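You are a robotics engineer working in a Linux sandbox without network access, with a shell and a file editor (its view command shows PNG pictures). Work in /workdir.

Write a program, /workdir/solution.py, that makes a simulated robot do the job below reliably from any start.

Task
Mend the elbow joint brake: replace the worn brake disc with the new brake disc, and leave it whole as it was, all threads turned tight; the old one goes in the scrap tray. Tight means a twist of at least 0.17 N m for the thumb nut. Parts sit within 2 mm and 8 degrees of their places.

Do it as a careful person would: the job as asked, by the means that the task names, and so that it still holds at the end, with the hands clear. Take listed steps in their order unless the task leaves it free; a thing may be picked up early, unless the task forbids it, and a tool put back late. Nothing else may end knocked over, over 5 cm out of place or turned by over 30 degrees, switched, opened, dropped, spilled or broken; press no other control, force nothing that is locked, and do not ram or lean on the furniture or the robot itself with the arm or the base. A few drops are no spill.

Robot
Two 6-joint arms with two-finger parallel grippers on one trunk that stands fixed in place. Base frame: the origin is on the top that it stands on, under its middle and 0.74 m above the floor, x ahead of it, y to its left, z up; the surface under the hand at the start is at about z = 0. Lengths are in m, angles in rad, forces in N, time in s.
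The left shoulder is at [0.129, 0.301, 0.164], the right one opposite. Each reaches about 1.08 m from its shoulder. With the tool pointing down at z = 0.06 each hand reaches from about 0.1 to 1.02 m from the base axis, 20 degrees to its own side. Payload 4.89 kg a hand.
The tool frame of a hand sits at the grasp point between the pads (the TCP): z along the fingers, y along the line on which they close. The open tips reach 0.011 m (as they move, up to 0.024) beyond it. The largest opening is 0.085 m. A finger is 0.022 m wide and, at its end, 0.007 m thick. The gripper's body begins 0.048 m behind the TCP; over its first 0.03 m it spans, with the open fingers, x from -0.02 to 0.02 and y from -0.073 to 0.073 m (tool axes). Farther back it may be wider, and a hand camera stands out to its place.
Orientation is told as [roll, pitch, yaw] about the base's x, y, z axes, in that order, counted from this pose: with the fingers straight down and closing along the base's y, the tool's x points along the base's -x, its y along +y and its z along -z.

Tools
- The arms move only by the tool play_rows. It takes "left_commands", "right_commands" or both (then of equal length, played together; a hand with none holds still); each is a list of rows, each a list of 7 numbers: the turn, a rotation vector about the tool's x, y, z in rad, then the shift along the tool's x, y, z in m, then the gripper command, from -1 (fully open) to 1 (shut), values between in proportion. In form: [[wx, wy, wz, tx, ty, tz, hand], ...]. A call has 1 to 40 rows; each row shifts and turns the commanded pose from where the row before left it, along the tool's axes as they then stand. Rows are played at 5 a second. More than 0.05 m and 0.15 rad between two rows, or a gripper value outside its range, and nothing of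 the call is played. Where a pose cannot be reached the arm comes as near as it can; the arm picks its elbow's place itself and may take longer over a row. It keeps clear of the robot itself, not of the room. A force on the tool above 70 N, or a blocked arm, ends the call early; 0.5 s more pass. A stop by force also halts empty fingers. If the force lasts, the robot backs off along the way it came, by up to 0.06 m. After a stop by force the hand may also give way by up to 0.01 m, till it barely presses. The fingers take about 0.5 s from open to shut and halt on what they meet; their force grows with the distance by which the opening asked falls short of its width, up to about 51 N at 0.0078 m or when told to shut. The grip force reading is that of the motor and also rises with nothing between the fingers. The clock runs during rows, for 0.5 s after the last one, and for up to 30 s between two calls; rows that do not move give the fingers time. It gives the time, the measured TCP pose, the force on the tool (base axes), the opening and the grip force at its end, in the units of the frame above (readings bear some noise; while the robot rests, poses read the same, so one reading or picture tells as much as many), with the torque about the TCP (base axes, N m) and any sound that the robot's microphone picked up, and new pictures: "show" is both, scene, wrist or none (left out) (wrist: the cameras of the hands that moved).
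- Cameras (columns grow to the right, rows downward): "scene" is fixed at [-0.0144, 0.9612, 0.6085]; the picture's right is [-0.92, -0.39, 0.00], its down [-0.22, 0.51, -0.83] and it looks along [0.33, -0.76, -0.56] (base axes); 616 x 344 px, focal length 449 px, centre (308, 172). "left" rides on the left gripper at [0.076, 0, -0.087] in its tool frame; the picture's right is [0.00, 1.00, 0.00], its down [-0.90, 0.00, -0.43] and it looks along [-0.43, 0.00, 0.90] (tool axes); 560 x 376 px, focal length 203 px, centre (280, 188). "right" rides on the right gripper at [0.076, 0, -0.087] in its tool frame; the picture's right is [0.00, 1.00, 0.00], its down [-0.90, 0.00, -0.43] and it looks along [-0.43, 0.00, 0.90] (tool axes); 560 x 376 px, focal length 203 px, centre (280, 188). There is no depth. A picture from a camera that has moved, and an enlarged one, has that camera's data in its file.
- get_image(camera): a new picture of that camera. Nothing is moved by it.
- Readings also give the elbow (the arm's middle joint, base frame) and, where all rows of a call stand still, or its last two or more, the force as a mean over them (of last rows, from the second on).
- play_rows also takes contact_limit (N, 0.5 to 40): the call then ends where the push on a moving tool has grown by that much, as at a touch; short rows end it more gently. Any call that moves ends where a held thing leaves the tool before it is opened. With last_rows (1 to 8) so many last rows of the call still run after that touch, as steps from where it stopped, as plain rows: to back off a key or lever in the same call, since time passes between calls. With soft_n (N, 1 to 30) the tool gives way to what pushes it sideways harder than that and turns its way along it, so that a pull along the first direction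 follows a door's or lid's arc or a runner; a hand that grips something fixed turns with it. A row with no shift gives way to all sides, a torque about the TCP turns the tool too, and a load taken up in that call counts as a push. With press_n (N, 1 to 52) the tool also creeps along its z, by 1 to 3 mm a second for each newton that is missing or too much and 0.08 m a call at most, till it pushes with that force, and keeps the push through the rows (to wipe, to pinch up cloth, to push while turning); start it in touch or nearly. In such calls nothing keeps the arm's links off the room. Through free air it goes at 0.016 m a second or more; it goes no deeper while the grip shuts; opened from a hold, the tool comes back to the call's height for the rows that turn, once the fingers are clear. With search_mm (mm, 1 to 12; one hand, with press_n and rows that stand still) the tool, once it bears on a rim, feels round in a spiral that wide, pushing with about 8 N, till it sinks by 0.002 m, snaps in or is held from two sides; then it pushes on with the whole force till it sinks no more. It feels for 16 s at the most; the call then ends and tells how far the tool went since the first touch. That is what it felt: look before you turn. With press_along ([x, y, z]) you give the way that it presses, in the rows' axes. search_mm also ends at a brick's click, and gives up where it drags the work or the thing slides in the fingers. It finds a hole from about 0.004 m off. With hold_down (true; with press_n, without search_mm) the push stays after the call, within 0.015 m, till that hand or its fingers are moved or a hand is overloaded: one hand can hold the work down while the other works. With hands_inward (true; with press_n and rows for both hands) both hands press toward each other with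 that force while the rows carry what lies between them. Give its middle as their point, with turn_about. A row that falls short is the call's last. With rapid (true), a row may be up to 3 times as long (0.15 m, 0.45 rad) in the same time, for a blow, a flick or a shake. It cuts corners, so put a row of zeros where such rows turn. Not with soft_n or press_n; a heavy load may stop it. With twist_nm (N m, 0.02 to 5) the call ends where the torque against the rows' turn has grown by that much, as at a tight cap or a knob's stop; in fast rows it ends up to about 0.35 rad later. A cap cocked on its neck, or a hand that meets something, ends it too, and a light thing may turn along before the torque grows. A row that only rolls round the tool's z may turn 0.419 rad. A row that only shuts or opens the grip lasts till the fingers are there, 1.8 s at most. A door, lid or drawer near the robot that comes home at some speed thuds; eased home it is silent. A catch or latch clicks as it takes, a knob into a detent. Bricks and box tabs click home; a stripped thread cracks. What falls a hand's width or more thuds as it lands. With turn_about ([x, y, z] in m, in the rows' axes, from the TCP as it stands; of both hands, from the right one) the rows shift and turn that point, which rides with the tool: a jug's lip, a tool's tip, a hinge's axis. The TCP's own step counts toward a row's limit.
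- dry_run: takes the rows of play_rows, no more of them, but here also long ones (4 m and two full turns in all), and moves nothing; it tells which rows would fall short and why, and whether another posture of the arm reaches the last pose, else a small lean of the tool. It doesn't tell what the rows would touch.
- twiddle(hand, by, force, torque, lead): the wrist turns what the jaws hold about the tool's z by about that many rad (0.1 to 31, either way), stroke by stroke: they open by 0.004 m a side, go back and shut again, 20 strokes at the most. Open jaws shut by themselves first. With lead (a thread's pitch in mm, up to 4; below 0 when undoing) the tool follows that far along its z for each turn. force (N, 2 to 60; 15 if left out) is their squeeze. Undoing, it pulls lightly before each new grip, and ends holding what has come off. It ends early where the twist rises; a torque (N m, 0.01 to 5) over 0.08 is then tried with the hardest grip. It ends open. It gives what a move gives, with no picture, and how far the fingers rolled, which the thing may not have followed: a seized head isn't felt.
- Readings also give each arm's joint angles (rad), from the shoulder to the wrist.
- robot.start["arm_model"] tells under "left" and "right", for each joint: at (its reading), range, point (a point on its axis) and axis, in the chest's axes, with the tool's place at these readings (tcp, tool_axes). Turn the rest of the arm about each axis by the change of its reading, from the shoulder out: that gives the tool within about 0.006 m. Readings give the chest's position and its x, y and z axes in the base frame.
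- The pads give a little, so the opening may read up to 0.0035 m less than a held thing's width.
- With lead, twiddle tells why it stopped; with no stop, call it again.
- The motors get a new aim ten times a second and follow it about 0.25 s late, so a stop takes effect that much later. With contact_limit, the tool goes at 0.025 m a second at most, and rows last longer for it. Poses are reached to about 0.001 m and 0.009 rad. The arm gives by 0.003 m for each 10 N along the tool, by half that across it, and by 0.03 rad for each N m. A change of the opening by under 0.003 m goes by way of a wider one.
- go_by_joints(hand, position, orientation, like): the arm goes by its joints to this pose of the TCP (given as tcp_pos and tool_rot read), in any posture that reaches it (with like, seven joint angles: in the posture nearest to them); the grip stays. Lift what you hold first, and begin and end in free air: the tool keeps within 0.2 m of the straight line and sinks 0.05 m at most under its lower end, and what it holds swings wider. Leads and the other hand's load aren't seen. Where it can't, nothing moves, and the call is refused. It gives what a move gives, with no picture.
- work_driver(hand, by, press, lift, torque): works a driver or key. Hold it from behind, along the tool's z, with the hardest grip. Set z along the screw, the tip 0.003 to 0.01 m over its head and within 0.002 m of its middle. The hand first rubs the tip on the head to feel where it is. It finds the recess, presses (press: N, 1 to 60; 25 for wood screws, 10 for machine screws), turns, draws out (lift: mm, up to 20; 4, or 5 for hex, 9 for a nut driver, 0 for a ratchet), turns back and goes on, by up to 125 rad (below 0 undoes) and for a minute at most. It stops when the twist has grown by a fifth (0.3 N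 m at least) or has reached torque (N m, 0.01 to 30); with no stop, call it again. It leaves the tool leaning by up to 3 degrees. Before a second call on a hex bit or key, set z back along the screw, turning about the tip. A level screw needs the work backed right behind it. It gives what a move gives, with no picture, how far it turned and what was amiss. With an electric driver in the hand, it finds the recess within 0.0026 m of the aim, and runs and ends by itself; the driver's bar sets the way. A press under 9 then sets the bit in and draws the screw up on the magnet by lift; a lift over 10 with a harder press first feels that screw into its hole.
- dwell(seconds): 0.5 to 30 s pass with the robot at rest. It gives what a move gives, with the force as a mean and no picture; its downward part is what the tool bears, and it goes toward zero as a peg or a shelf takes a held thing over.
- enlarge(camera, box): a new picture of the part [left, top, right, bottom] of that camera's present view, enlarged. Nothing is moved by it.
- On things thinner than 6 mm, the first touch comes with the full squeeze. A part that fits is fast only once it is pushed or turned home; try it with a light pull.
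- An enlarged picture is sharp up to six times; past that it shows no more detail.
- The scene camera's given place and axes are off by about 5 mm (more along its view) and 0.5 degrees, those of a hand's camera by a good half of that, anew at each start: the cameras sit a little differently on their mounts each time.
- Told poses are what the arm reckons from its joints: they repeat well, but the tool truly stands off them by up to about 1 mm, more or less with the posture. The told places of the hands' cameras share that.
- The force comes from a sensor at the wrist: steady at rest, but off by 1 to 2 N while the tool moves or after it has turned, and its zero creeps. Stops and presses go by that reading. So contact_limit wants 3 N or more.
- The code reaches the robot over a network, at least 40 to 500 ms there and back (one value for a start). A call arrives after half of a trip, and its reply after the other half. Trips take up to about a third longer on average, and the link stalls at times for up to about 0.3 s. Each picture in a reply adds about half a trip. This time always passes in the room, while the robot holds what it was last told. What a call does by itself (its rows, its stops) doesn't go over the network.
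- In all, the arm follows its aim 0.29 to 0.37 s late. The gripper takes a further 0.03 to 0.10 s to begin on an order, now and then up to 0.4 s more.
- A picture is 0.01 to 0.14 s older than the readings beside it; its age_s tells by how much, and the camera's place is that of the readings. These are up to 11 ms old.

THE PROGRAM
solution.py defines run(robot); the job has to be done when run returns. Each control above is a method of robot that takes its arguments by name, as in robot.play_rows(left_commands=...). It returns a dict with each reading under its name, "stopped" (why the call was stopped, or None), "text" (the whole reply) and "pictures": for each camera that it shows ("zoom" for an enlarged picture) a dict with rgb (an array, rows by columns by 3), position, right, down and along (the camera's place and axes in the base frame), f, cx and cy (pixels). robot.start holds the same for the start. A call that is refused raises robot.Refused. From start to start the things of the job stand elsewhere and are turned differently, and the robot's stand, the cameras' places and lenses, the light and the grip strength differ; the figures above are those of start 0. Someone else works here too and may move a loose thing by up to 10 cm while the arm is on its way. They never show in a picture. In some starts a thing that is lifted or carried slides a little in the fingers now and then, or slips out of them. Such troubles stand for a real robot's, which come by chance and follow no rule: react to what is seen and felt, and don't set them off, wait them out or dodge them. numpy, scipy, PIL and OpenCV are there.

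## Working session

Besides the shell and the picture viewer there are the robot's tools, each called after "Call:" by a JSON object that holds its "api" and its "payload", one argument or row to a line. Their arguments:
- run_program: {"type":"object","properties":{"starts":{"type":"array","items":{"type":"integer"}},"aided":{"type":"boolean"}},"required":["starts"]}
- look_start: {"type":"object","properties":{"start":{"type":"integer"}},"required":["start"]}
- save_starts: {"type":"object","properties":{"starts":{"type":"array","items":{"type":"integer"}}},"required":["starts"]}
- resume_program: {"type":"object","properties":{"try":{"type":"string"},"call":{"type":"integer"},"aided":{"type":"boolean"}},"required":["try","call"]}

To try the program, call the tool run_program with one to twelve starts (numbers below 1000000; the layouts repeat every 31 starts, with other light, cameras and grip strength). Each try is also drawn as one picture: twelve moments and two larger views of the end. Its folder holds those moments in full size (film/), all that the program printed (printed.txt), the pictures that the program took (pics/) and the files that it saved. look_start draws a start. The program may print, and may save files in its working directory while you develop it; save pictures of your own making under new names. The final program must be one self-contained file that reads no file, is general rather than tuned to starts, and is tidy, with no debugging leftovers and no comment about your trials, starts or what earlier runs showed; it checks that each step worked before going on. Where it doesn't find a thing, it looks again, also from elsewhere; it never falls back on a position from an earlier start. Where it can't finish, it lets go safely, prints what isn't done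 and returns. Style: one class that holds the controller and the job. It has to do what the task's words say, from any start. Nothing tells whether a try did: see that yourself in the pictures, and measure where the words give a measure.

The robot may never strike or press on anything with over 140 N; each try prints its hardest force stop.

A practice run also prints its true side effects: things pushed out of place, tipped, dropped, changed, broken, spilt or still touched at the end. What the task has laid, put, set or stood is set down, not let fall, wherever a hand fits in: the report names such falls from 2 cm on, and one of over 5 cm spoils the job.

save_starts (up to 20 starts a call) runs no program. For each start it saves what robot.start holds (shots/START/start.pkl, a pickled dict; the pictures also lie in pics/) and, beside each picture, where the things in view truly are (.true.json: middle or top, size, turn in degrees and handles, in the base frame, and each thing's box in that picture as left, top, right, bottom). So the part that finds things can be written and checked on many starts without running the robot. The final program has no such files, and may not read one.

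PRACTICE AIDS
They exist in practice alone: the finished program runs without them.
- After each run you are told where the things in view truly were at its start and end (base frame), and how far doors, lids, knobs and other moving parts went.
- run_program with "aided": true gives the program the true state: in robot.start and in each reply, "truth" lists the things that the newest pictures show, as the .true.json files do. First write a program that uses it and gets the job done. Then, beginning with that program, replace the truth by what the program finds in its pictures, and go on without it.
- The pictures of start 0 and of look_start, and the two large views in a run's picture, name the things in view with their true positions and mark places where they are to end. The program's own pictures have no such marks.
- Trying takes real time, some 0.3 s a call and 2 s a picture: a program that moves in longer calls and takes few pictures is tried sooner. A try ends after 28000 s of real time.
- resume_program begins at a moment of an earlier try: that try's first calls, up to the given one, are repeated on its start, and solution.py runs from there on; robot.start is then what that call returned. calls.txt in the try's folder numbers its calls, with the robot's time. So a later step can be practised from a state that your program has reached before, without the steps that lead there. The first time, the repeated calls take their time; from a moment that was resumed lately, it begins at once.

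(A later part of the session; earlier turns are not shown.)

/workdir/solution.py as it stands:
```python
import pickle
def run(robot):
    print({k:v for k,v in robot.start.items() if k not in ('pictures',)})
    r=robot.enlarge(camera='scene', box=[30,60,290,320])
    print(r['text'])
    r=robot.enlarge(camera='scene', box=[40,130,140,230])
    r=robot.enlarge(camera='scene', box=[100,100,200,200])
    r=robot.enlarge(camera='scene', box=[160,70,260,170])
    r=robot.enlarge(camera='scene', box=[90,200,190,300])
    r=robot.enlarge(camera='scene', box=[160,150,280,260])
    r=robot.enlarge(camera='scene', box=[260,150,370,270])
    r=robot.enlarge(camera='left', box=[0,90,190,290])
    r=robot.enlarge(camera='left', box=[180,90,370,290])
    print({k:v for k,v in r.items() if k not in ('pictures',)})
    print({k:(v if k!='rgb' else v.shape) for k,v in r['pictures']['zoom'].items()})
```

View /workdir/v/a.png

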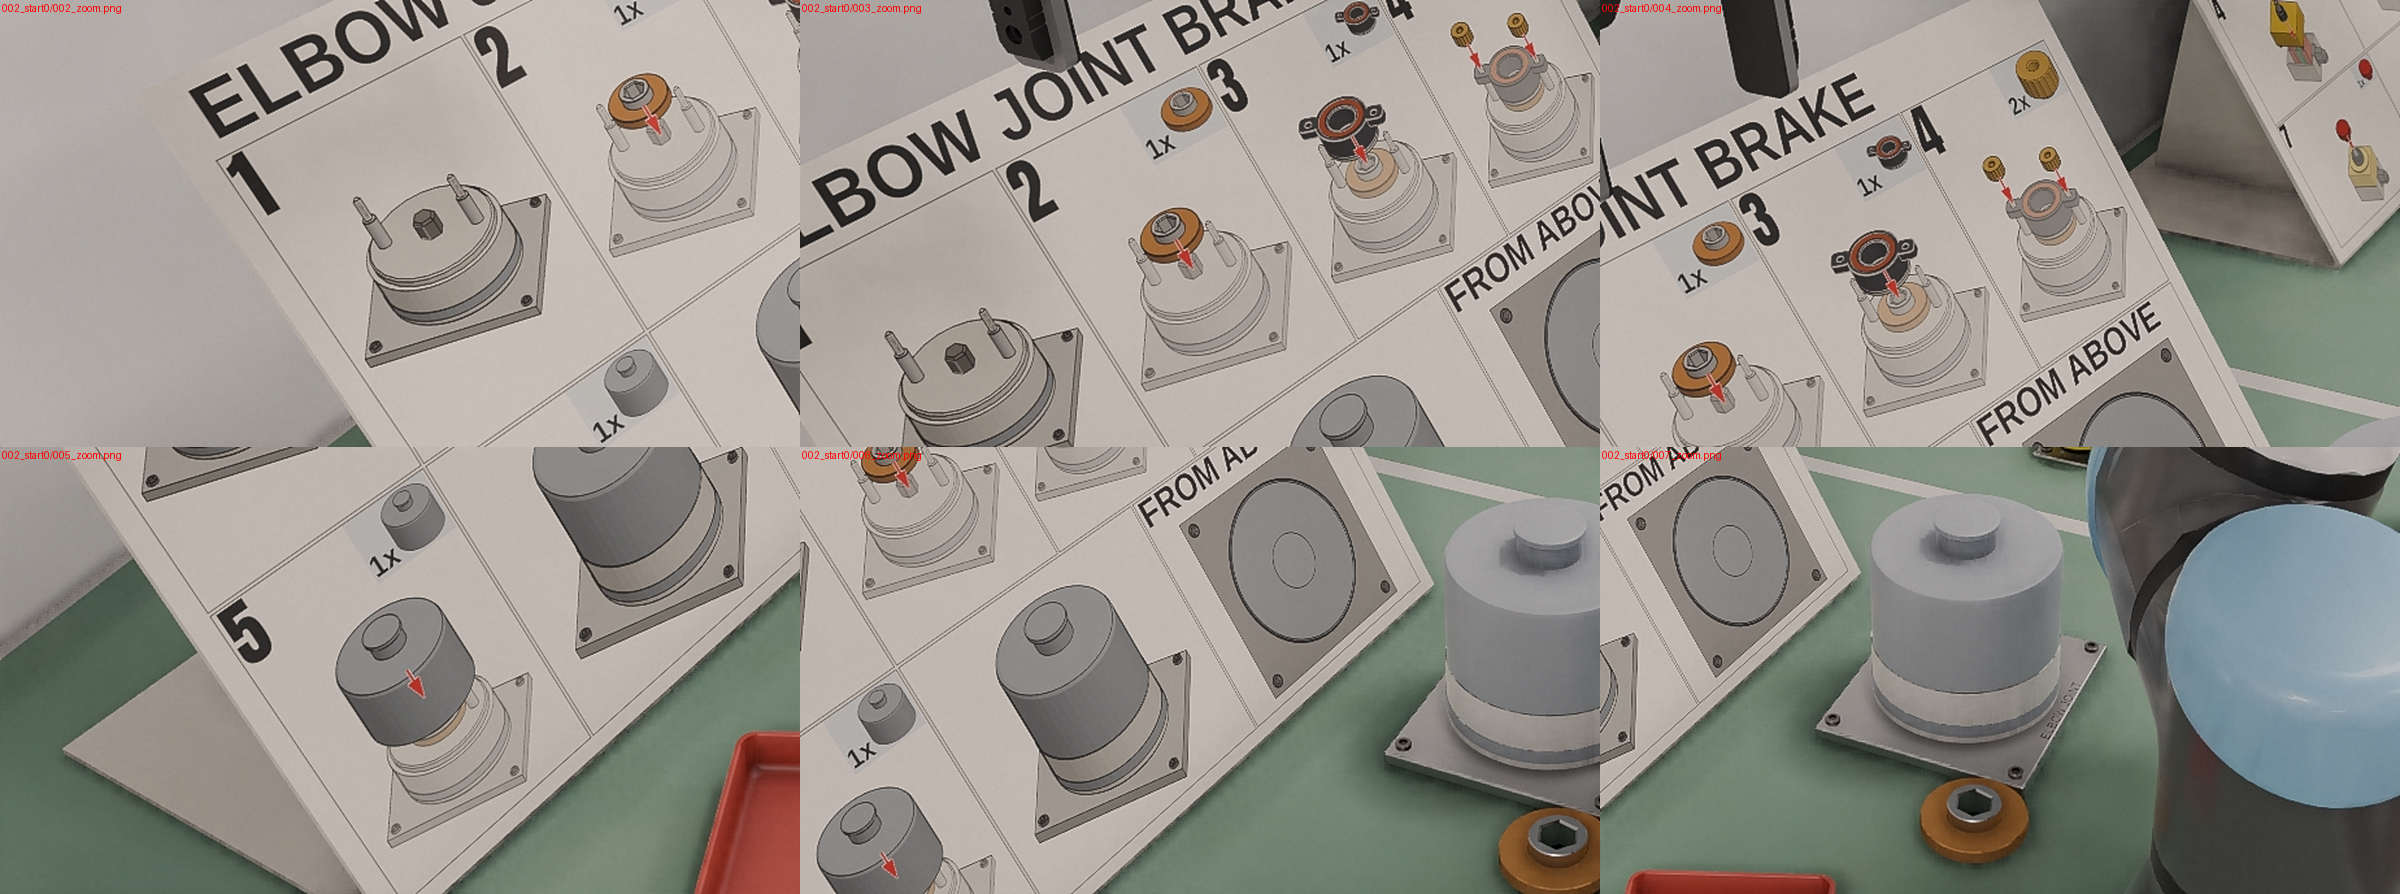

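View /workdir/v/b.png

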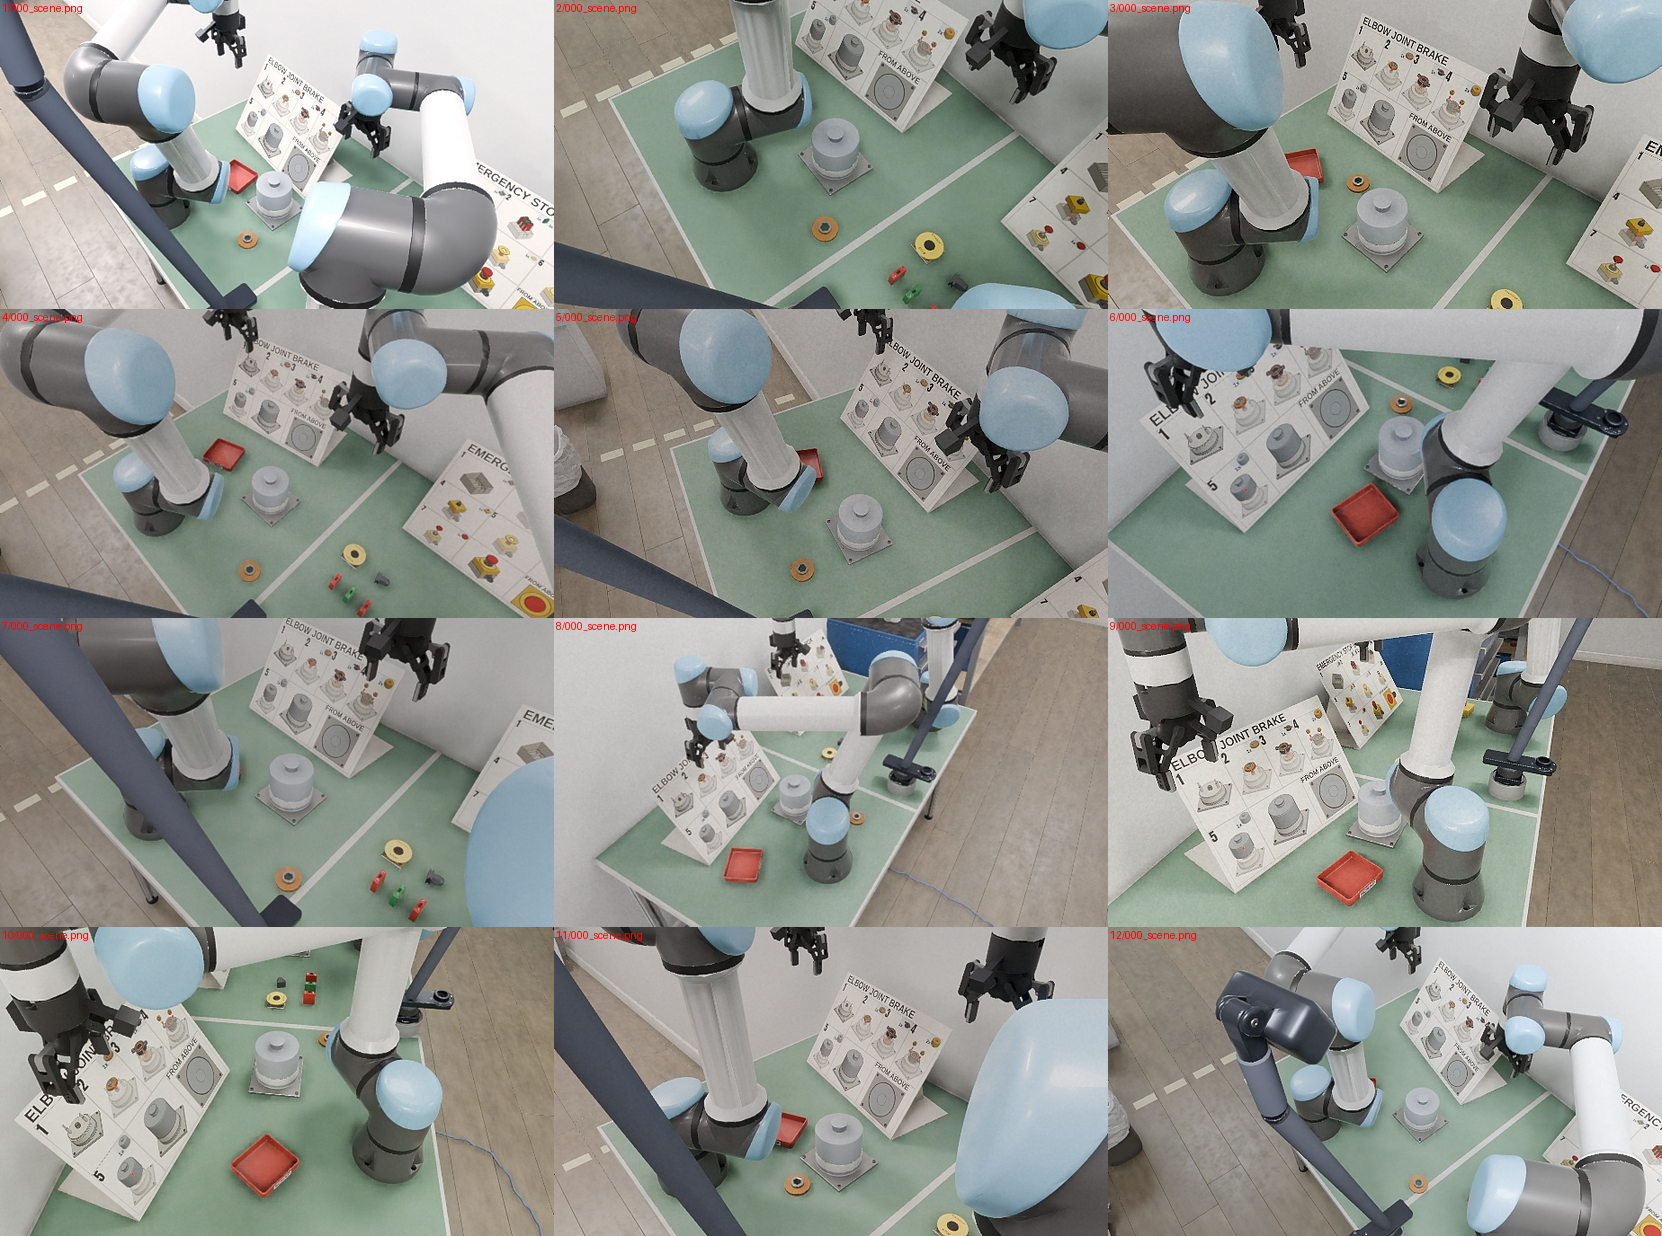

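```bash
cd /workdir; cat > tools/lay.py <<'EOF'
import json,pickle,glob,numpy as np
for s in range(20):
    st=pickle.load(open(f'shots/{s}/start.pkl','rb'))
    T={}
    for c in ('scene','left','right'):
        for t in json.load(open(f'shots/{s}/pics/000_{c}.true.json'))['things']:
            T[(t['name'],tuple(t.get('centre',t.get('top'))))]=t
    print(s,'L',st['left_tcp_pos'],st['left_tool_rot'],'R',st['right_tcp_pos'],st['right_tool_rot'],'chest',st['chest position'], 'Lbase',st['arm_model']['left']['point'][0], 'cam',st['pictures']['scene']['position'])
    print('    ',' | '.join(f"{k[0]} {list(k[1])} {t['yaw']:.0f}" for k,t in sorted(T.items()) if k[0] in('new brake disc','joint cover','scrap tray','leaflet','legend plate')))
    print('    ',set(k[0] for k in T)-{'new brake disc','joint cover','scrap tray','leaflet','legend plate','scrap'}, [(t['size']) for k,t in sorted(T.items()) if k[0] in('new brake disc','joint cover','scrap tray')])
EOF
python3 tools/lay.py; python3 -c "
import cv2,scipy,numpy;print(cv2.__version__,scipy.__version__,numpy.__version__)
import matplotlib"
```

```text
0 L [0.4523, 0.4926, 0.3343] [0.0, 0.002, 0.0] R [0.3843, 0.0557, 0.2939] [0.0, 0.0, 0.0] chest [-0.0001, -0.0002, 0.164] Lbase [0.06, 0.42, 0.0] cam [-0.0144  0.9612  0.6085]
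     joint cover [0.273, 0.275, 0.083] -90 | leaflet [0.499, 0.394, 0.133] -97 | leaflet [0.572, -0.265, 0.133] -90 | legend plate [0.308, -0.01, 0.018] -90 | new brake disc [0.227, 0.371, 0.008] 138 | scrap tray [0.292, 0.519, 0.011] -69
     {'green contact block', 'cable gland', 'red contact block'} [[0.105, 0.105, 0.078], [0.056, 0.056, 0.016], [0.11, 0.1, 0.022]]
1 L [0.3965, 0.5248, 0.3481] [0.0, 0.0, 0.0] R [0.4704, 0.0616, 0.2872] [0.0, 0.0, 0.0] chest [0.0, 0.0001, 0.1639] Lbase [0.06, 0.42, 0.0] cam [-0.1967 -0.4232  1.0143]
     joint cover [0.323, 0.225, 0.083] -90 | leaflet [0.521, 0.381, 0.133] -94 | legend plate [0.358, -0.06, 0.018] -90 | new brake disc [0.187, 0.177, 0.008] -172 | scrap tray [0.3, 0.395, 0.011] -79
     {'green contact block', 'cable gland', 'red contact block'} [[0.105, 0.105, 0.078], [0.056, 0.056, 0.016], [0.11, 0.1, 0.022]]
2 L [0.3129, 0.7858, 0.3002] [0.0, 0.0, 0.0] R [0.4664, 0.0887, 0.3271] [0.0, 0.0, 0.0] chest [0.0001, 0.0, 0.164] Lbase [0.06, 0.42, 0.0] cam [-0.0329 -0.15    0.8551]
     joint cover [0.273, 0.275, 0.083] -90 | leaflet [0.526, 0.467, 0.133] -84 | leaflet [0.572, -0.265, 0.133] -90 | legend plate [0.308, -0.01, 0.018] -90 | new brake disc [0.156, 0.148, 0.008] 178 | scrap tray [0.286, 0.521, 0.011] -98
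     {'green contact block', 'cable gland', 'red contact block'} [[0.105, 0.105, 0.078], [0.056, 0.056, 0.016], [0.11, 0.1, 0.022]]
3 L [0.3939, 0.5741, 0.2833] [0.0, -0.001, 0.003] R [0.388, 0.0109, 0.3681] [0.0, 0.0, 0.002] chest [-0.0001, -0.0001, 0.164] Lbase [0.06, 0.42, 0.0] cam [-0.077  -0.1452  0.7855]
     joint cover [0.323, 0.225, 0.083] -90 | leaflet [0.611, 0.412, 0.133] -94 | legend plate [0.358, -0.06, 0.018] -90 | new brake disc [0.397, 0.372, 0.008] -172 | scrap tray [0.331, 0.51, 0.011] -122
     {'green contact block', 'cable gland', 'red contact block'} [[0.105, 0.105, 0.078], [0.056, 0.056, 0.016], [0.11, 0.1, 0.022]]
4 L [0.4761, 0.513, 0.3378] [0.0, 0.0, 0.0] R [0.3864, 0.0376, 0.3774] [0.0, 0.0, 0.0] chest [-0.0001, 0.0, 0.1642] Lbase [0.06, 0.42, 0.0] cam [-0.0502 -0.1689  0.8582]
     joint cover [0.323, 0.225, 0.083] -90 | leaflet [0.587, 0.431, 0.133] -82 | legend plate [0.358, -0.06, 0.018] -90 | new brake disc [0.132, 0.106, 0.008] 127 | scrap tray [0.333, 0.458, 0.011] -72
     {'green contact block', 'cable gland', 'red contact block'} [[0.105, 0.105, 0.078], [0.056, 0.056, 0.016], [0.11, 0.1, 0.022]]
5 L [0.4708, 0.5069, 0.309] [0.002, 0.002, 0.0] R [0.3871, 0.0328, 0.3814] [0.0, 0.0, 0.0] chest [0.0001, -0.0, 0.1641] Lbase [0.06, 0.42, 0.0] cam [ 0.0044 -0.2176  0.8726]
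     joint cover [0.273, 0.175, 0.083] -90 | leaflet [0.538, 0.364, 0.133] -83 | legend plate [0.308, -0.11, 0.018] -90 | new brake disc [0.105, 0.146, 0.008] 75 | scrap tray [0.231, 0.427, 0.011] -106
     {'green contact block', 'cable gland', 'red contact block'} [[0.105, 0.105, 0.078], [0.056, 0.056, 0.016], [0.11, 0.1, 0.022]]
6 L [0.4256, 0.5271, 0.3846] [-0.002, 0.002, 0.0] R [0.4664, 0.0871, 0.3039] [0.0, 0.0, 0.0] chest [-0.0001, 0.0001, 0.1642] Lbase [0.06, 0.42, 0.0] cam [0.0117 0.7306 0.8244]
     joint cover [0.273, 0.275, 0.083] -90 | leaflet [0.533, 0.391, 0.133] -94 | leaflet [0.572, -0.265, 0.133] -90 | legend plate [0.308, -0.01, 0.018] -90 | new brake disc [0.364, 0.134, 0.008] -130 | scrap tray [0.263, 0.436, 0.011] 71
     {'cable gland'} [[0.105, 0.105, 0.078], [0.056, 0.056, 0.016], [0.11, 0.1, 0.022]]
7 L [0.3542, 0.542, 0.3796] [0.0, 0.0, 0.0] R [0.3846, 0.0531, 0.3793] [0.002, 0.0, 0.0] chest [-0.0, -0.0001, 0.1641] Lbase [0.06, 0.42, 0.0] cam [-0.1929 -0.2114  0.7601]
     joint cover [0.323, 0.225, 0.083] -90 | leaflet [0.591, 0.357, 0.133] -95 | legend plate [0.358, -0.06, 0.018] -90 | new brake disc [0.148, 0.073, 0.008] 142 | scrap tray [0.274, 0.433, 0.011] -129
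     {'green contact block', 'cable gland', 'red contact block'} [[0.105, 0.105, 0.078], [0.056, 0.056, 0.016], [0.11, 0.1, 0.022]]
8 L [0.4276, 0.4517, 0.2996] [0.0, 0.0, 0.0] R [0.4743, 0.0015, 0.3357] [0.001, 0.0, 0.004] chest [0.0001, -0.0002, 0.1641] Lbase [0.06, 0.42, 0.0] cam [-0.3286  1.0659  1.104 ]
     joint cover [0.273, 0.275, 0.083] -90 | leaflet [0.477, 0.412, 0.133] -85 | leaflet [0.572, -0.265, 0.133] -90 | legend plate [0.308, -0.01, 0.018] -90 | new brake disc [0.067, 0.22, 0.008] -53 | scrap tray [0.272, 0.562, 0.011] -63
     {'cable gland'} [[0.105, 0.105, 0.078], [0.056, 0.056, 0.016], [0.11, 0.1, 0.022]]
9 L [0.4464, 0.6283, 0.3383] [0.0, 0.002, -0.002] R [0.3849, 0.0536, 0.3647] [0.001, 0.0, 0.0] chest [0.0001, 0.0001, 0.1641] Lbase [0.06, 0.42, 0.0] cam [-0.0369  1.0365  0.6958]
     joint cover [0.273, 0.275, 0.083] -90 | leaflet [0.504, 0.361, 0.133] -106 | legend plate [0.308, -0.01, 0.018] -90 | scrap tray [0.263, 0.467, 0.011] -108
     {'green contact block', 'cable gland', 'red contact block'} [[0.105, 0.105, 0.078], [0.11, 0.1, 0.022]]
10 L [0.5447, 0.5705, 0.3636] [0.0, -0.002, 0.002] R [0.3871, 0.0358, 0.3135] [0.002, -0.002, 0.0] chest [0.0003, 0.0, 0.1639] Lbase [0.06, 0.42, 0.0] cam [0.2483 0.9378 0.8007]
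     joint cover [0.323, 0.225, 0.083] -90 | leaflet [0.585, 0.407, 0.133] -104 | legend plate [0.358, -0.06, 0.018] -90 | new brake disc [0.198, 0.085, 0.008] 111 | scrap tray [0.317, 0.488, 0.011] -127
     {'green contact block', 'cable gland', 'red contact block'} [[0.105, 0.105, 0.078], [0.056, 0.056, 0.016], [0.11, 0.1, 0.022]]
11 L [0.5145, 0.5597, 0.3301] [0.0, 0.0, 0.0] R [0.4749, 0.0073, 0.3869] [0.0, 0.0, -0.002] chest [0.0002, -0.0001, 0.1641] Lbase [0.06, 0.42, 0.0] cam [-0.1583 -0.2706  0.716 ]
     joint cover [0.323, 0.225, 0.083] -90 | leaflet [0.597, 0.381, 0.133] -100 | legend plate [0.358, -0.06, 0.018] -90 | new brake disc [0.207, 0.232, 0.008] -98 | scrap tray [0.286, 0.399, 0.011] -63
     {'green contact block', 'cable gland', 'red contact block'} [[0.105, 0.105, 0.078], [0.056, 0.056, 0.016], [0.11, 0.1, 0.022]]
12 L [0.5002, 0.5472, 0.3375] [0.0, 0.0, 0.0] R [0.4653, 0.0924, 0.3009] [0.0, 0.0, 0.0] chest [0.0001, -0.0, 0.1639] Lbase [0.06, 0.42, 0.0] cam [-0.2247 -0.2885  1.1648]
     joint cover [0.323, 0.225, 0.083] -90 | leaflet [0.596, 0.37, 0.133] -101 | legend plate [0.358, -0.06, 0.018] -90 | new brake disc [0.169, 0.058, 0.008] 151 | scrap tray [0.232, 0.421, 0.011] -127
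     {'green contact block', 'cable gland', 'red contact block'} [[0.105, 0.105, 0.078], [0.056, 0.056, 0.016], [0.11, 0.1, 0.022]]
13 L [0.4161, 0.5521, 0.3461] [0.0, 0.0, 0.0] R [0.3831, 0.0641, 0.3814] [0.0, 0.0, 0.0] chest [-0.0001, -0.0, 0.1638] Lbase [0.06, 0.42, 0.0] cam [0.07   0.9669 0.6003]
     joint cover [0.323, 0.225, 0.083] -90 | leaflet [0.626, 0.269, 0.133] -93 | legend plate [0.358, -0.06, 0.018] -90 | new brake disc [0.272, 0.408, 0.008] 5 | scrap tray [0.357, 0.524, 0.011] -88
     {'green contact block', 'cable gland', 'red contact block'} [[0.105, 0.105, 0.078], [0.056, 0.056, 0.016], [0.11, 0.1, 0.022]]
14 L [0.4544, 0.5318, 0.319] [0.0, 0.0, 0.0] R [0.4745, 0.0209, 0.2809] [0.0, -0.002, 0.0] chest [0.0001, 0.0001, 0.164] Lbase [0.06, 0.42, 0.0] cam [0.0194 0.9486 0.6362]
     joint cover [0.323, 0.225, 0.083] -90 | leaflet [0.559, 0.393, 0.133] -83 | leaflet [0.622, -0.315, 0.133] -90 | legend plate [0.358, -0.06, 0.018] -90 | new brake disc [0.203, 0.298, 0.008] 36 | scrap tray [0.314, 0.482, 0.011] -106
     {'green contact block', 'cable gland', 'red contact block'} [[0.105, 0.105, 0.078], [0.056, 0.056, 0.016], [0.11, 0.1, 0.022]]
15 L [0.4259, 0.4511, 0.3351] [0.0, 0.001, 0.0] R [0.3841, 0.0608, 0.3411] [0.0, -0.002, 0.0] chest [-0.0, -0.0001, 0.1639] Lbase [0.06, 0.42, 0.0] cam [-0.0859 -0.2363  0.7505]
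     joint cover [0.323, 0.225, 0.083] -90 | leaflet [0.593, 0.344, 0.133] -79 | legend plate [0.358, -0.06, 0.018] -90 | new brake disc [0.231, 0.053, 0.008] 165 | scrap tray [0.345, 0.401, 0.011] -79
     {'green contact block', 'cable gland', 'red contact block'} [[0.105, 0.105, 0.078], [0.056, 0.056, 0.016], [0.11, 0.1, 0.022]]
16 L [0.464, 0.656, 0.3787] [-0.002, 0.0, -0.002] R [0.3867, 0.0422, 0.3273] [0.0, 0.0, -0.002] chest [-0.0001, 0.0, 0.1641] Lbase [0.06, 0.42, 0.0] cam [-0.0568 -0.2277  0.8033]
     joint cover [0.273, 0.275, 0.083] -90 | leaflet [0.486, 0.422, 0.133] -89 | leaflet [0.572, -0.265, 0.133] -90 | legend plate [0.308, -0.01, 0.018] -90 | new brake disc [0.306, 0.085, 0.008] -109
     {'green contact block', 'cable gland', 'red contact block'} [[0.105, 0.105, 0.078], [0.056, 0.056, 0.016]]
17 L [0.4499, 0.6023, 0.2874] [0.002, -0.002, 0.0] R [0.3875, 0.0294, 0.3633] [0.0, 0.0, 0.0] chest [-0.0001, 0.0001, 0.164] Lbase [0.06, 0.42, 0.0] cam [-0.0016  0.7926  0.8712]
     joint cover [0.273, 0.275, 0.083] -90 | leaflet [0.478, 0.392, 0.133] -98 | leaflet [0.572, -0.265, 0.133] -90 | legend plate [0.308, -0.01, 0.018] -90 | new brake disc [0.215, 0.422, 0.008] -165 | scrap tray [0.235, 0.584, 0.011] -111
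     {'green contact block', 'cable gland', 'red contact block'} [[0.105, 0.105, 0.078], [0.056, 0.056, 0.016], [0.11, 0.1, 0.022]]
18 L [0.4032, 0.6102, 0.3265] [0.0, 0.0, 0.0] R [0.474, 0.0218, 0.3854] [0.0, 0.0, 0.0] chest [-0.0002, -0.0001, 0.164] Lbase [0.06, 0.42, 0.0] cam [-0.0976 -0.3529  1.1584]
     joint cover [0.323, 0.225, 0.083] -90 | leaflet [0.558, 0.36, 0.133] -75 | legend plate [0.358, -0.06, 0.018] -90 | new brake disc [0.216, 0.105, 0.008] 57 | scrap tray [0.336, 0.448, 0.011] -87
     {'green contact block', 'cable gland', 'red contact block'} [[0.105, 0.105, 0.078], [0.056, 0.056, 0.016], [0.11, 0.1, 0.022]]
19 L [0.3991, 0.4602, 0.3735] [0.0, 0.0, 0.0] R [0.4744, 0.0202, 0.2825] [0.0, -0.002, 0.0] chest [-0.0001, -0.0, 0.164] Lbase [0.06, 0.42, 0.0] cam [-0.1748  0.6931  0.6899]
     joint cover [0.323, 0.225, 0.083] -90 | leaflet [0.622, -0.315, 0.133] -90 | leaflet [0.628, 0.319, 0.133] -89 | legend plate [0.358, -0.06, 0.018] -90 | new brake disc [0.407, 0.092, 0.008] -51 | scrap tray [0.276, 0.424, 0.011] -111
     {'cable gland', 'red contact block'} [[0.105, 0.105, 0.078], [0.056, 0.056, 0.016], [0.11, 0.1, 0.022]]
4.12.0 1.16.1 2.3.5Traceback (most recent call last):
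  File "<string>", line 3, in <module>
    import matplotlib
ModuleNotFoundError: No module named 'matplotlib'
```

```bash
cd /workdir; cat > tools/base.py <<'EOF'
import numpy as np, cv2, pickle
from scipy.spatial.transform import Rotation as Rot
R0=np.diag([-1.,1.,-1.])
def rot(yaw,pitch=0,roll=0): return Rot.from_euler('xyz',[roll,pitch,yaw]).as_matrix()@R0
class B:
    def __init__(s,robot):
        s.r=robot; s.st=dict(robot.start); s.g={'left':-1,'right':-1}
        for h in s.g:
            if s.st[h+'_grip_force']>5: s.g[h]=1
            else: s.g[h]=float(np.clip(1-2*s.st[h+'_grip_width']/0.085,-1,1))
    def up(s,r,v=True):
        s.st.update(r)
        if v: print('   >',r['text'].replace('\n',' | ')[:900])
        return r
    def pose(s,h):
        e=s.st[h+'_tool_rot']; return np.array(s.st[h+'_tcp_pos']),rot(e[2],e[1],e[0])
    def rows(s,h,p1,R1,step=0.04,g=None,ang=0.14):
        p,R=s.pose(h); p1=np.array(p1,float)
        if R1 is None: R1=R
        w=Rot.from_matrix(R.T@R1).as_rotvec()
        n=int(max(1,np.ceil(np.linalg.norm(p1-p)/step),np.ceil(np.linalg.norm(w)/ang)))
        d=(p1-p)/n; out=[]
        for i in range(n):
            out.append([*map(float,w/n),*map(float,R.T@d),s.g[h]]); R=R@Rot.from_rotvec(w/n).as_matrix()
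        return out
    def go(s,h,p1,R1=None,step=0.04,v=True,**k):
        rows=s.rows(h,p1,R1,step)
        if v: print('go',h,np.round(p1,4),k)
        for i in range(0,len(rows),40):
            r=s.up(s.r.play_rows(**{h+'_commands':rows[i:i+40]},**k),v)
            if r['stopped']: break
        return r
    def grip(s,h,w,n=1):
        s.g[h]=float(np.clip(1-2*w/0.085,-1,1)); print('grip',w)
        return s.up(s.r.play_rows(**{h+'_commands':[[0,0,0,0,0,0,s.g[h]]]*n}))
    def truth(s,n):
        return [t for t in s.st['truth'] if t['name']==n]
    def pt(s):
        for t in s.st.get('truth',[]):
            if t['name'] not in ('leaflet','legend plate','red contact block','green contact block','cable gland'): print('    T',t)
    def zoomat(s,h,P,size):
        p,R=s.pose(h); c=p+R@np.array([.076,0,-.087]); d=R.T@(np.array(P)-c)
        z=d@[-.43,0,.903]; u=280+203*d[1]/z; v=188+203*(d@[-.903,0,-.43])/z
        hw=max(203*size/z/2,47); hh=hw*376/560
        u=np.clip(u,hw,560-hw); v=np.clip(v,hh,376-hh)
        return s.up(s.r.enlarge(camera=h,box=[int(u-hw),int(v-hh),int(u+hw),int(v+hh)]),False)
EOF
cat tools/base.py > solution.py; cat >> solution.py <<'EOF'
def run(robot):
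    b=B(robot); h='right'
    c=np.array(b.truth('joint cover')[0]['centre'])
    b.go(h,[c[0],c[1],0.28],rot(0),show='both')
    b.go(h,[c[0],c[1],0.16],rot(0),show='wrist')
    b.zoomat(h,[c[0],c[1],0.11],0.12)
    b.grip(h,0.05)
    b.go(h,[c[0],c[1],0.131],rot(0),contact_limit=5)
    b.grip(h,0.0)
    b.go(h,[c[0],c[1],0.14],rot(0),step=0.003,show='wrist')
    b.go(h,[c[0],c[1],0.22],rot(0),step=0.02,show='both')
    b.pt()
    b.go(h,[0.17,0.13,0.22],rot(0),show='both')
    b.go(h,[0.17,0.13,0.10],rot(0))
    b.go(h,[0.17,0.13,0.08],rot(0),contact_limit=4)
    b.grip(h,0.085)
    b.go(h,[0.17,0.13,0.2],rot(0),show='both')
    b.go(h,[c[0]+0.04,c[1],0.2],rot(0),show='both')
    b.pt()
    b.zoomat(h,[c[0],c[1],0.07],0.16)
    b.go(h,[c[0]+0.0,c[1],0.14],rot(0),show='wrist')
    b.zoomat(h,[c[0],c[1],0.07],0.16)
    b.up(robot.enlarge(camera='scene', box=[260,160,363,240]),False)
    b.pt()
EOF
```

```text
(no output)
```

Call:
{"api": "run_program", "payload": {
  "starts": [0],
  "aided": true
}}

```text
start 0: the program ran to its end; ended at 24 s after 18 calls; force stops 0; side effects: none; picture: runs/003_start0/film.png
truly, at the start (base frame, m): new brake disc middle [0.227, 0.371, 0.008], turned 138.0 degrees; joint cover middle [0.273, 0.275, 0.083], turned -90.0 degrees; scrap top [0.292, 0.519, 0.004], turned -69.0 degrees; leaflet middle [0.499, 0.394, 0.133], turned -97.0 degrees; legend plate middle [0.308, -0.01, 0.018], turned -90.0 degrees; red contact block middle [0.213, -0.02, 0.022], turned -90.0 degrees; cable gland middle [0.306, -0.102, 0.01], turned -75.0 degrees; green contact block middle [0.213, -0.065, 0.022], turned -90.0 degrees; red contact block middle [0.213, -0.11, 0.022], turned -90.0 degrees; scrap tray middle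 [0.292, 0.519, 0.011], turned -69.0 degrees; leaflet middle [0.572, -0.265, 0.133], turned -90.0 degrees
truly, at the end (base frame, m): new brake disc middle [0.227, 0.371, 0.008], turned 138.0 degrees; joint cover middle [0.273, 0.275, 0.083], turned -90.0 degrees; scrap top [0.292, 0.519, 0.004], turned -69.0 degrees; leaflet middle [0.499, 0.394, 0.133], turned -97.0 degrees; scrap tray middle [0.292, 0.519, 0.011], turned -69.0 degrees; legend plate middle [0.308, -0.01, 0.018], turned -90.0 degrees; red contact block middle [0.213, -0.02, 0.022], turned -90.0 degrees; cable gland middle [0.306, -0.102, 0.01], turned -75.0 degrees
ht_tcp_pos: [0.3137, 0.2751, 0.2007] | right_tool_rot: [0.0, 0.002, 0.0] | right_force: [0.2, 0.1, -0.6] | right_torque: [-0.02, 0.03, -0.01] | right_grip_width: 0.0852 | right_grip_force: 0.0 | right_joint angles: [1.038, 0.607, 0.0, 1.145, 1.751, 1.569, 1.038] | right_elbow: [0.1769, -0.208, 0.5131] | right joints allow a turn about the tool's z of: [1.92, -4.014] | chest position: [-0.0001, -0.0002, 0.164] | chest axes: [[1.0, 0.0, 0.0], [0.0, 1.0, 0.0], [0.0, 0.0, 1.0]]
    T {'name': 'new brake disc', 'centre': [0.227, 0.371, 0.008], 'size': [0.056, 0.056, 0.016], 'yaw': 138.0, 'tilt': 0, 'foot_top_z': [0.0, 0.016]}
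    T {'name': 'joint cover', 'centre': [0.273, 0.275, 0.083], 'size': [0.105, 0.105, 0.078], 'yaw': -90.0, 'tilt': 0, 'foot_top_z': [0.044, 0.122]}
    T {'name': 'scrap', 'top': [0.292, 0.519, 0.004], 'size': [0.104, 0.094], 'yaw': -69.0}
    T {'name': 'scrap tray', 'centre': [0.292, 0.519, 0.011], 'size': [0.11, 0.1, 0.022], 'yaw': -69.0, 'tilt': 0, 'foot_top_z': [0.0, 0.022]}
go right [0.273 0.275 0.14 ] {'show': 'wrist'}
   > time_s: 23.6 | left_tcp_pos: [0.4523, 0.4926, 0.3342] | left_tool_rot: [-0.002, 0.002, 0.0] | left_force: [-0.4, -0.1, -0.3] | left_torque: [0.01, -0.06, 0.01] | left_grip_width: 0.0852 | left_grip_force: 0.0 | left_joint angles: [-0.525, -0.276, 0.0, 1.838, 1.56, 1.571, -0.525] | left_elbow: [-0.037, 0.3561, 0.5729] | right_tcp_pos: [0.2831, 0.2751, 0.1545] | right_tool_rot: [0.002, 0.0, 0.0] | right_force: [0.7, -0.2, 0.3] | right_torque: [0.04, 0.1, 0.0] | right_grip_width: 0.0852 | right_grip_force: 0.1 | right_joint angles: [1.075, 0.607, 0.0, 1.265, 1.874, 1.571, 1.075] | right_elbow: [0.1691, -0.2029, 0.5132] | right hand out of reach, approached as far as the arm can: row 2 (row 2: the arm would meet the other arm; short by 0.018 m and 0.0 rad) | right joints allow a turn about the tool's z of: [1.92, -4.014] | chest position: [-0.0001, -0.0002, 0.164] | chest axes: [[1.0, 0.0, 0
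    T {'name': 'new brake disc', 'centre': [0.227, 0.371, 0.008], 'size': [0.056, 0.056, 0.016], 'yaw': 138.0, 'tilt': 0, 'foot_top_z': [0.0, 0.016]}
    T {'name': 'joint cover', 'centre': [0.273, 0.275, 0.083], 'size': [0.105, 0.105, 0.078], 'yaw': -90.0, 'tilt': 0, 'foot_top_z': [0.044, 0.122]}
    T {'name': 'scrap', 'top': [0.292, 0.519, 0.004], 'size': [0.104, 0.094], 'yaw': -69.0}
    T {'name': 'scrap tray', 'centre': [0.292, 0.519, 0.011], 'size': [0.11, 0.1, 0.022], 'yaw': -69.0, 'tilt': 0, 'foot_top_z': [0.0, 0.022]}
```

```bash
cd /workdir; cat > tools/pp.py <<'EOF'
import sys,re
t=open(sys.argv[1]).read()
drop=sys.argv[2] if len(sys.argv)>2 else 'left'
for l in t.split('\n'):
    if l.startswith('   >'):
        parts=[p for p in l[5:].split(' | ') if not p.startswith((drop+'_','chest',drop+' joints allow')) and 'elbow:' not in p and 'joints allow' not in p]
        print('  >',' | '.join(parts).replace('right_','').replace('left_',''))
    else: print(l)
EOF
python3 tools/pp.py runs/003_start0/printed.txt | grep -v "^    T"
```

```text
go right [0.273 0.275 0.28 ] {'show': 'both'}
  > time_s: 2.1 | tcp_pos: [0.2724, 0.2753, 0.2797] | tool_rot: [-0.004, 0.0, 0.0] | force: [-0.4, 0.2, -0.2] | torque: [-0.02, -0.07, -0.01] | grip_width: 0.0852 | grip_force: 0.1 | joint angles: [1.089, 0.553, 0.0, 1.026, 1.576, 1.573, 1.091]
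go right [0.273 0.275 0.16 ] {'show': 'wrist'}
  > time_s: 3.6 | tcp_pos: [0.2735, 0.2758, 0.1708] | tool_rot: [-0.002, 0.0, 0.0] | force: [-0.1, -0.1, -0.2] | torque: [-0.01, -0.02, 0.03] | grip_width: 0.0852 | grip_force: 0.0 | joint angles: [1.087, 0.593, 0.0, 1.244, 1.836, 1.571, 1.087] | right hand out of reach, approached as far as the arm can: row 3 (row 3: the arm would meet the other arm; short by 0.011 m and 0.0 rad)
grip 0.05
  > time_s: 5.1 | tcp_pos: [0.2736, 0.2755, 0.1713] | tool_rot: [0.0, 0.0, 0.0] | force: [0.0, 0.0, 0.1] | mean force: [0.12, -0.04, -0.01] | torque: [0.0, 0.0, 0.01] | grip_width: 0.0499 | grip_force: 0.0 | joint angles: [1.087, 0.592, 0.0, 1.246, 1.838, 1.571, 1.087]
go right [0.273 0.275 0.131] {'contact_limit': 5}
  > time_s: 6.1 | tcp_pos: [0.2736, 0.2755, 0.1713] | tool_rot: [0.0, 0.0, 0.0] | force: [0.1, -0.2, 0.3] | torque: [0.02, 0.0, 0.01] | grip_width: 0.0499 | grip_force: 0.0 | joint angles: [1.087, 0.592, 0.0, 1.246, 1.838, 1.571, 1.087] | right hand out of reach, approached as far as the arm can: row 1 (row 1: the arm would meet the other arm; short by 0.02 m and 0.0 rad)
grip 0.0
  > time_s: 7.5 | tcp_pos: [0.2736, 0.2755, 0.1712] | tool_rot: [0.0, 0.0, 0.0] | force: [-0.2, 0.0, 0.1] | mean force: [0.04, 0.13, 0.12] | torque: [-0.01, -0.01, 0.0] | grip_width: 0.0 | grip_force: 41.3 | joint angles: [1.087, 0.592, 0.0, 1.246, 1.838, 1.571, 1.087]
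go right [0.273 0.275 0.14 ] {'show': 'wrist'}
  > time_s: 10.4 | tcp_pos: [0.2735, 0.2754, 0.1703] | tool_rot: [0.0, 0.0, 0.0] | force: [-0.2, 0.5, -0.1] | torque: [-0.06, -0.02, -0.01] | grip_width: 0.0 | grip_force: 41.1 | joint angles: [1.087, 0.592, 0.0, 1.248, 1.84, 1.571, 1.087]
go right [0.273 0.275 0.22 ] {'show': 'both'}
  > time_s: 11.9 | tcp_pos: [0.2728, 0.2744, 0.2202] | tool_rot: [0.0, 0.0, 0.0] | force: [0.1, 0.4, 0.4] | torque: [-0.04, 0.01, -0.02] | grip_width: 0.0 | grip_force: 41.1 | joint angles: [1.087, 0.562, 0.0, 1.166, 1.728, 1.571, 1.087]
go right [0.17 0.13 0.22] {'show': 'both'}
  > time_s: 13.8 | tcp_pos: [0.1697, 0.1302, 0.2196] | tool_rot: [0.005, -0.002, 0.0] | force: [0.0, 0.4, 0.0] | torque: [-0.06, 0.0, -0.01] | grip_width: 0.0 | grip_force: 41.4 | joint angles: [1.133, 0.168, 0.0, 1.719, 1.894, 1.569, 1.133]
go right [0.17 0.13 0.1 ] {}
  > time_s: 15.4 | tcp_pos: [0.1698, 0.1298, 0.1008] | tool_rot: [-0.002, 0.002, 0.0] | force: [-0.4, 0.2, 0.2] | torque: [-0.02, -0.06, 0.02] | grip_width: 0.0 | grip_force: 41.0 | joint angles: [1.131, 0.3, 0.0, 1.888, 2.185, 1.569, 1.131]
go right [0.17 0.13 0.08] {'contact_limit': 4}
  > time_s: 16.9 | tcp_pos: [0.1698, 0.1296, 0.0798] | tool_rot: [-0.002, 0.002, 0.0] | force: [0.3, 0.4, 0.0] | torque: [-0.05, 0.03, 0.0] | grip_width: 0.0 | grip_force: 40.9 | joint angles: [1.131, 0.33, 0.0, 1.913, 2.241, 1.569, 1.131]
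grip 0.085
  > time_s: 18.3 | tcp_pos: [0.1698, 0.1297, 0.0791] | tool_rot: [-0.002, 0.002, 0.0] | force: [0.0, 0.2, 0.4] | mean force: [0.15, 0.09, 0.2] | torque: [-0.02, -0.01, -0.02] | grip_width: 0.0852 | grip_force: 0.0 | joint angles: [1.131, 0.332, 0.0, 1.913, 2.243, 1.569, 1.131]
go right [0.17 0.13 0.2 ] {'show': 'both'}
  > time_s: 19.9 | tcp_pos: [0.1697, 0.1297, 0.2001] | tool_rot: [0.003, 0.0, 0.0] | force: [-0.1, 0.3, 0.1] | torque: [-0.05, -0.03, -0.03] | grip_width: 0.0852 | grip_force: 0.1 | joint angles: [1.133, 0.183, 0.0, 1.752, 1.939, 1.569, 1.131]
go right [0.313 0.275 0.2  ] {'show': 'both'}
  > time_s: 22.0 | tcp_pos: [0.3137, 0.2751, 0.2007] | tool_rot: [0.0, 0.002, 0.0] | force: [0.2, 0.1, -0.6] | torque: [-0.02, 0.03, -0.01] | grip_width: 0.0852 | grip_force: 0.0 | joint angles: [1.038, 0.607, 0.0, 1.145, 1.751, 1.569, 1.038]
go right [0.273 0.275 0.14 ] {'show': 'wrist'}
  > time_s: 23.6 | tcp_pos: [0.2831, 0.2751, 0.1545] | tool_rot: [0.002, 0.0, 0.0] | force: [0.7, -0.2, 0.3] | torque: [0.04, 0.1, 0.0] | grip_width: 0.0852 | grip_force: 0.1 | joint angles: [1.075, 0.607, 0.0, 1.265, 1.874, 1.571, 1.075] | right hand out of reach, approached as far as the arm can: row 2 (row 2: the arm would meet the other arm; short by 0.018 m and 0.0 rad)
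```

View /workdir/runs/003_start0/film.png

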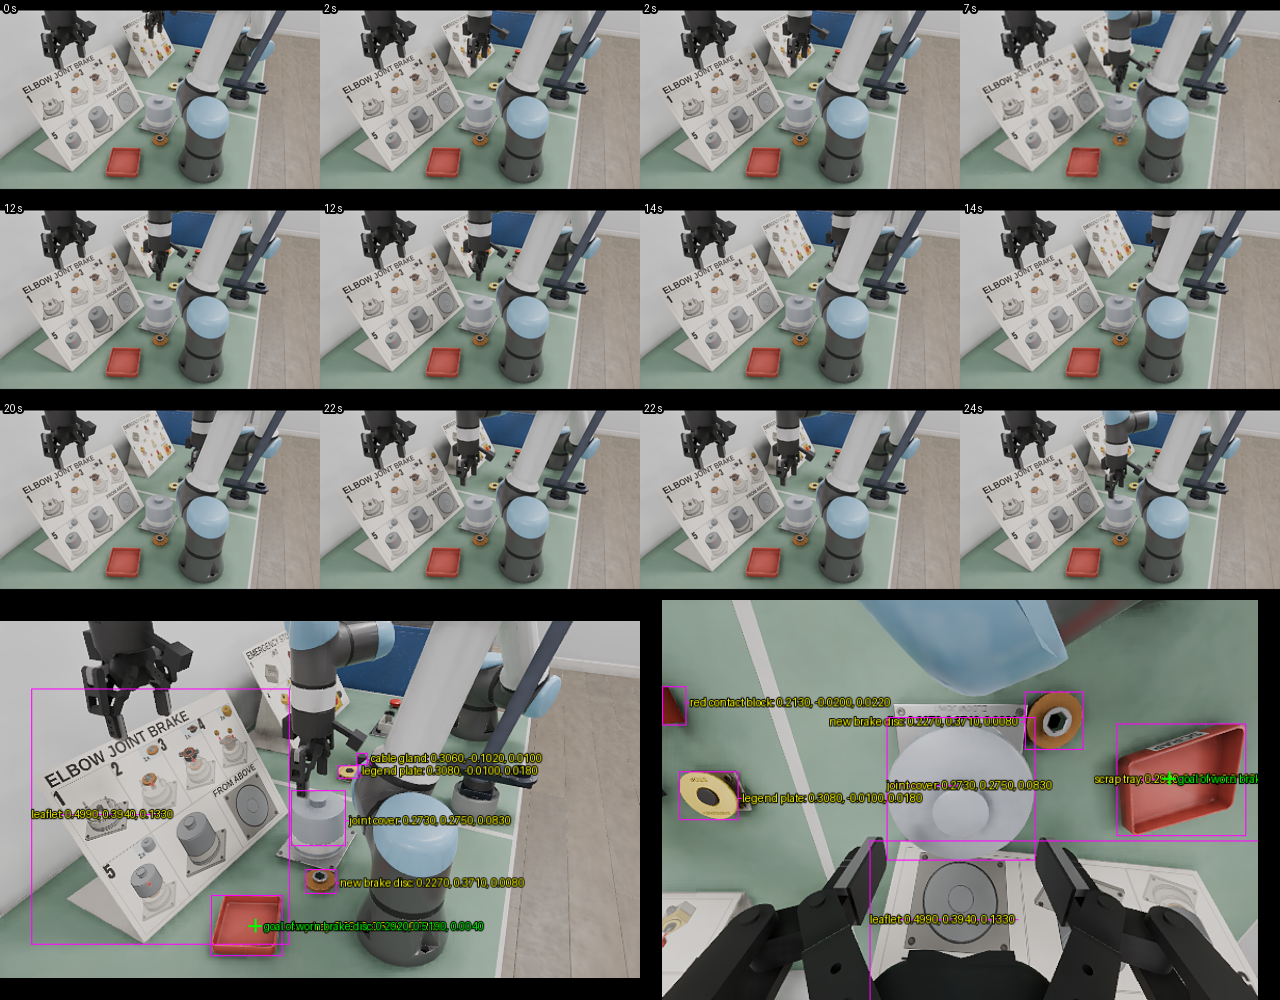

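```bash
cd /workdir; cat >> tools/base.py <<'EOF'
    def path(s,h,poses,step=0.045,**k):
        p,R=s.pose(h); rows=[]
        for p1,R1 in poses:
            p1=np.array(p1,float); w=Rot.from_matrix(R.T@R1).as_rotvec()
            n=int(max(1,np.ceil(np.linalg.norm(p1-p)/step),np.ceil(np.linalg.norm(w)/0.14))); d=(p1-p)/n
            for i in range(n):
                rows.append([*map(float,w/n),*map(float,R.T@d),s.g[h]]); R=R@Rot.from_rotvec(w/n).as_matrix()
            p=p1
        for i in range(0,len(rows),40):
            r=s.up(s.r.play_rows(**{h+'_commands':rows[i:i+40]},**k))
            if r['stopped']: break
        return r
    def park_left(s):
        p,R=s.pose('left'); b=np.array([.06,.42]); a0=np.arctan2(*(p[:2]-b)[::-1]); r0=np.linalg.norm(p[:2]-b)
        P=[([p[0],p[1],0.4],R)]
        for t in np.linspace(0,1,9)[1:]:
            a=a0+(2.6-a0)*t; r=r0+(0.48-r0)*t
            P.append(([b[0]+r*np.cos(a),b[1]+r*np.sin(a),0.4],rot(a-a0)))
        s.path('left',P)
EOF
cat tools/base.py > solution.py; cat >> solution.py <<'EOF'
def run(robot):
    b=B(robot); h='right'
    c=np.array(b.truth('joint cover')[0]['centre'])
    b.park_left()
    b.go(h,[c[0],c[1],0.28],rot(0),show='both')
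    b.go(h,[c[0],c[1],0.16],rot(0),show='wrist')
    b.zoomat(h,[c[0],c[1],0.11],0.12)
    b.grip(h,0.05)
    b.go(h,[c[0],c[1],0.131],rot(0),contact_limit=5)
    b.grip(h,0.0)
    b.go(h,[c[0],c[1],0.14],rot(0),step=0.003,show='wrist')
    b.go(h,[c[0],c[1],0.22],rot(0),step=0.02,show='both')
    b.pt()
    b.go(h,[0.17,0.13,0.22],rot(0),show='both')
    b.go(h,[0.17,0.13,0.10],rot(0))
    b.go(h,[0.17,0.13,0.08],rot(0),contact_limit=4)
    b.grip(h,0.085)
    b.go(h,[0.17,0.13,0.2],rot(0),show='both')
    b.go(h,[c[0]+0.04,c[1],0.2],rot(0),show='both')
    b.pt()
    b.zoomat(h,[c[0],c[1],0.07],0.16)
    b.go(h,[c[0]+0.0,c[1],0.14],rot(0),show='wrist')
    b.zoomat(h,[c[0],c[1],0.07],0.16)
    b.up(robot.enlarge(camera='scene', box=[260,160,363,240]),False)
    b.pt()
EOF
```

```text
(no output)
```

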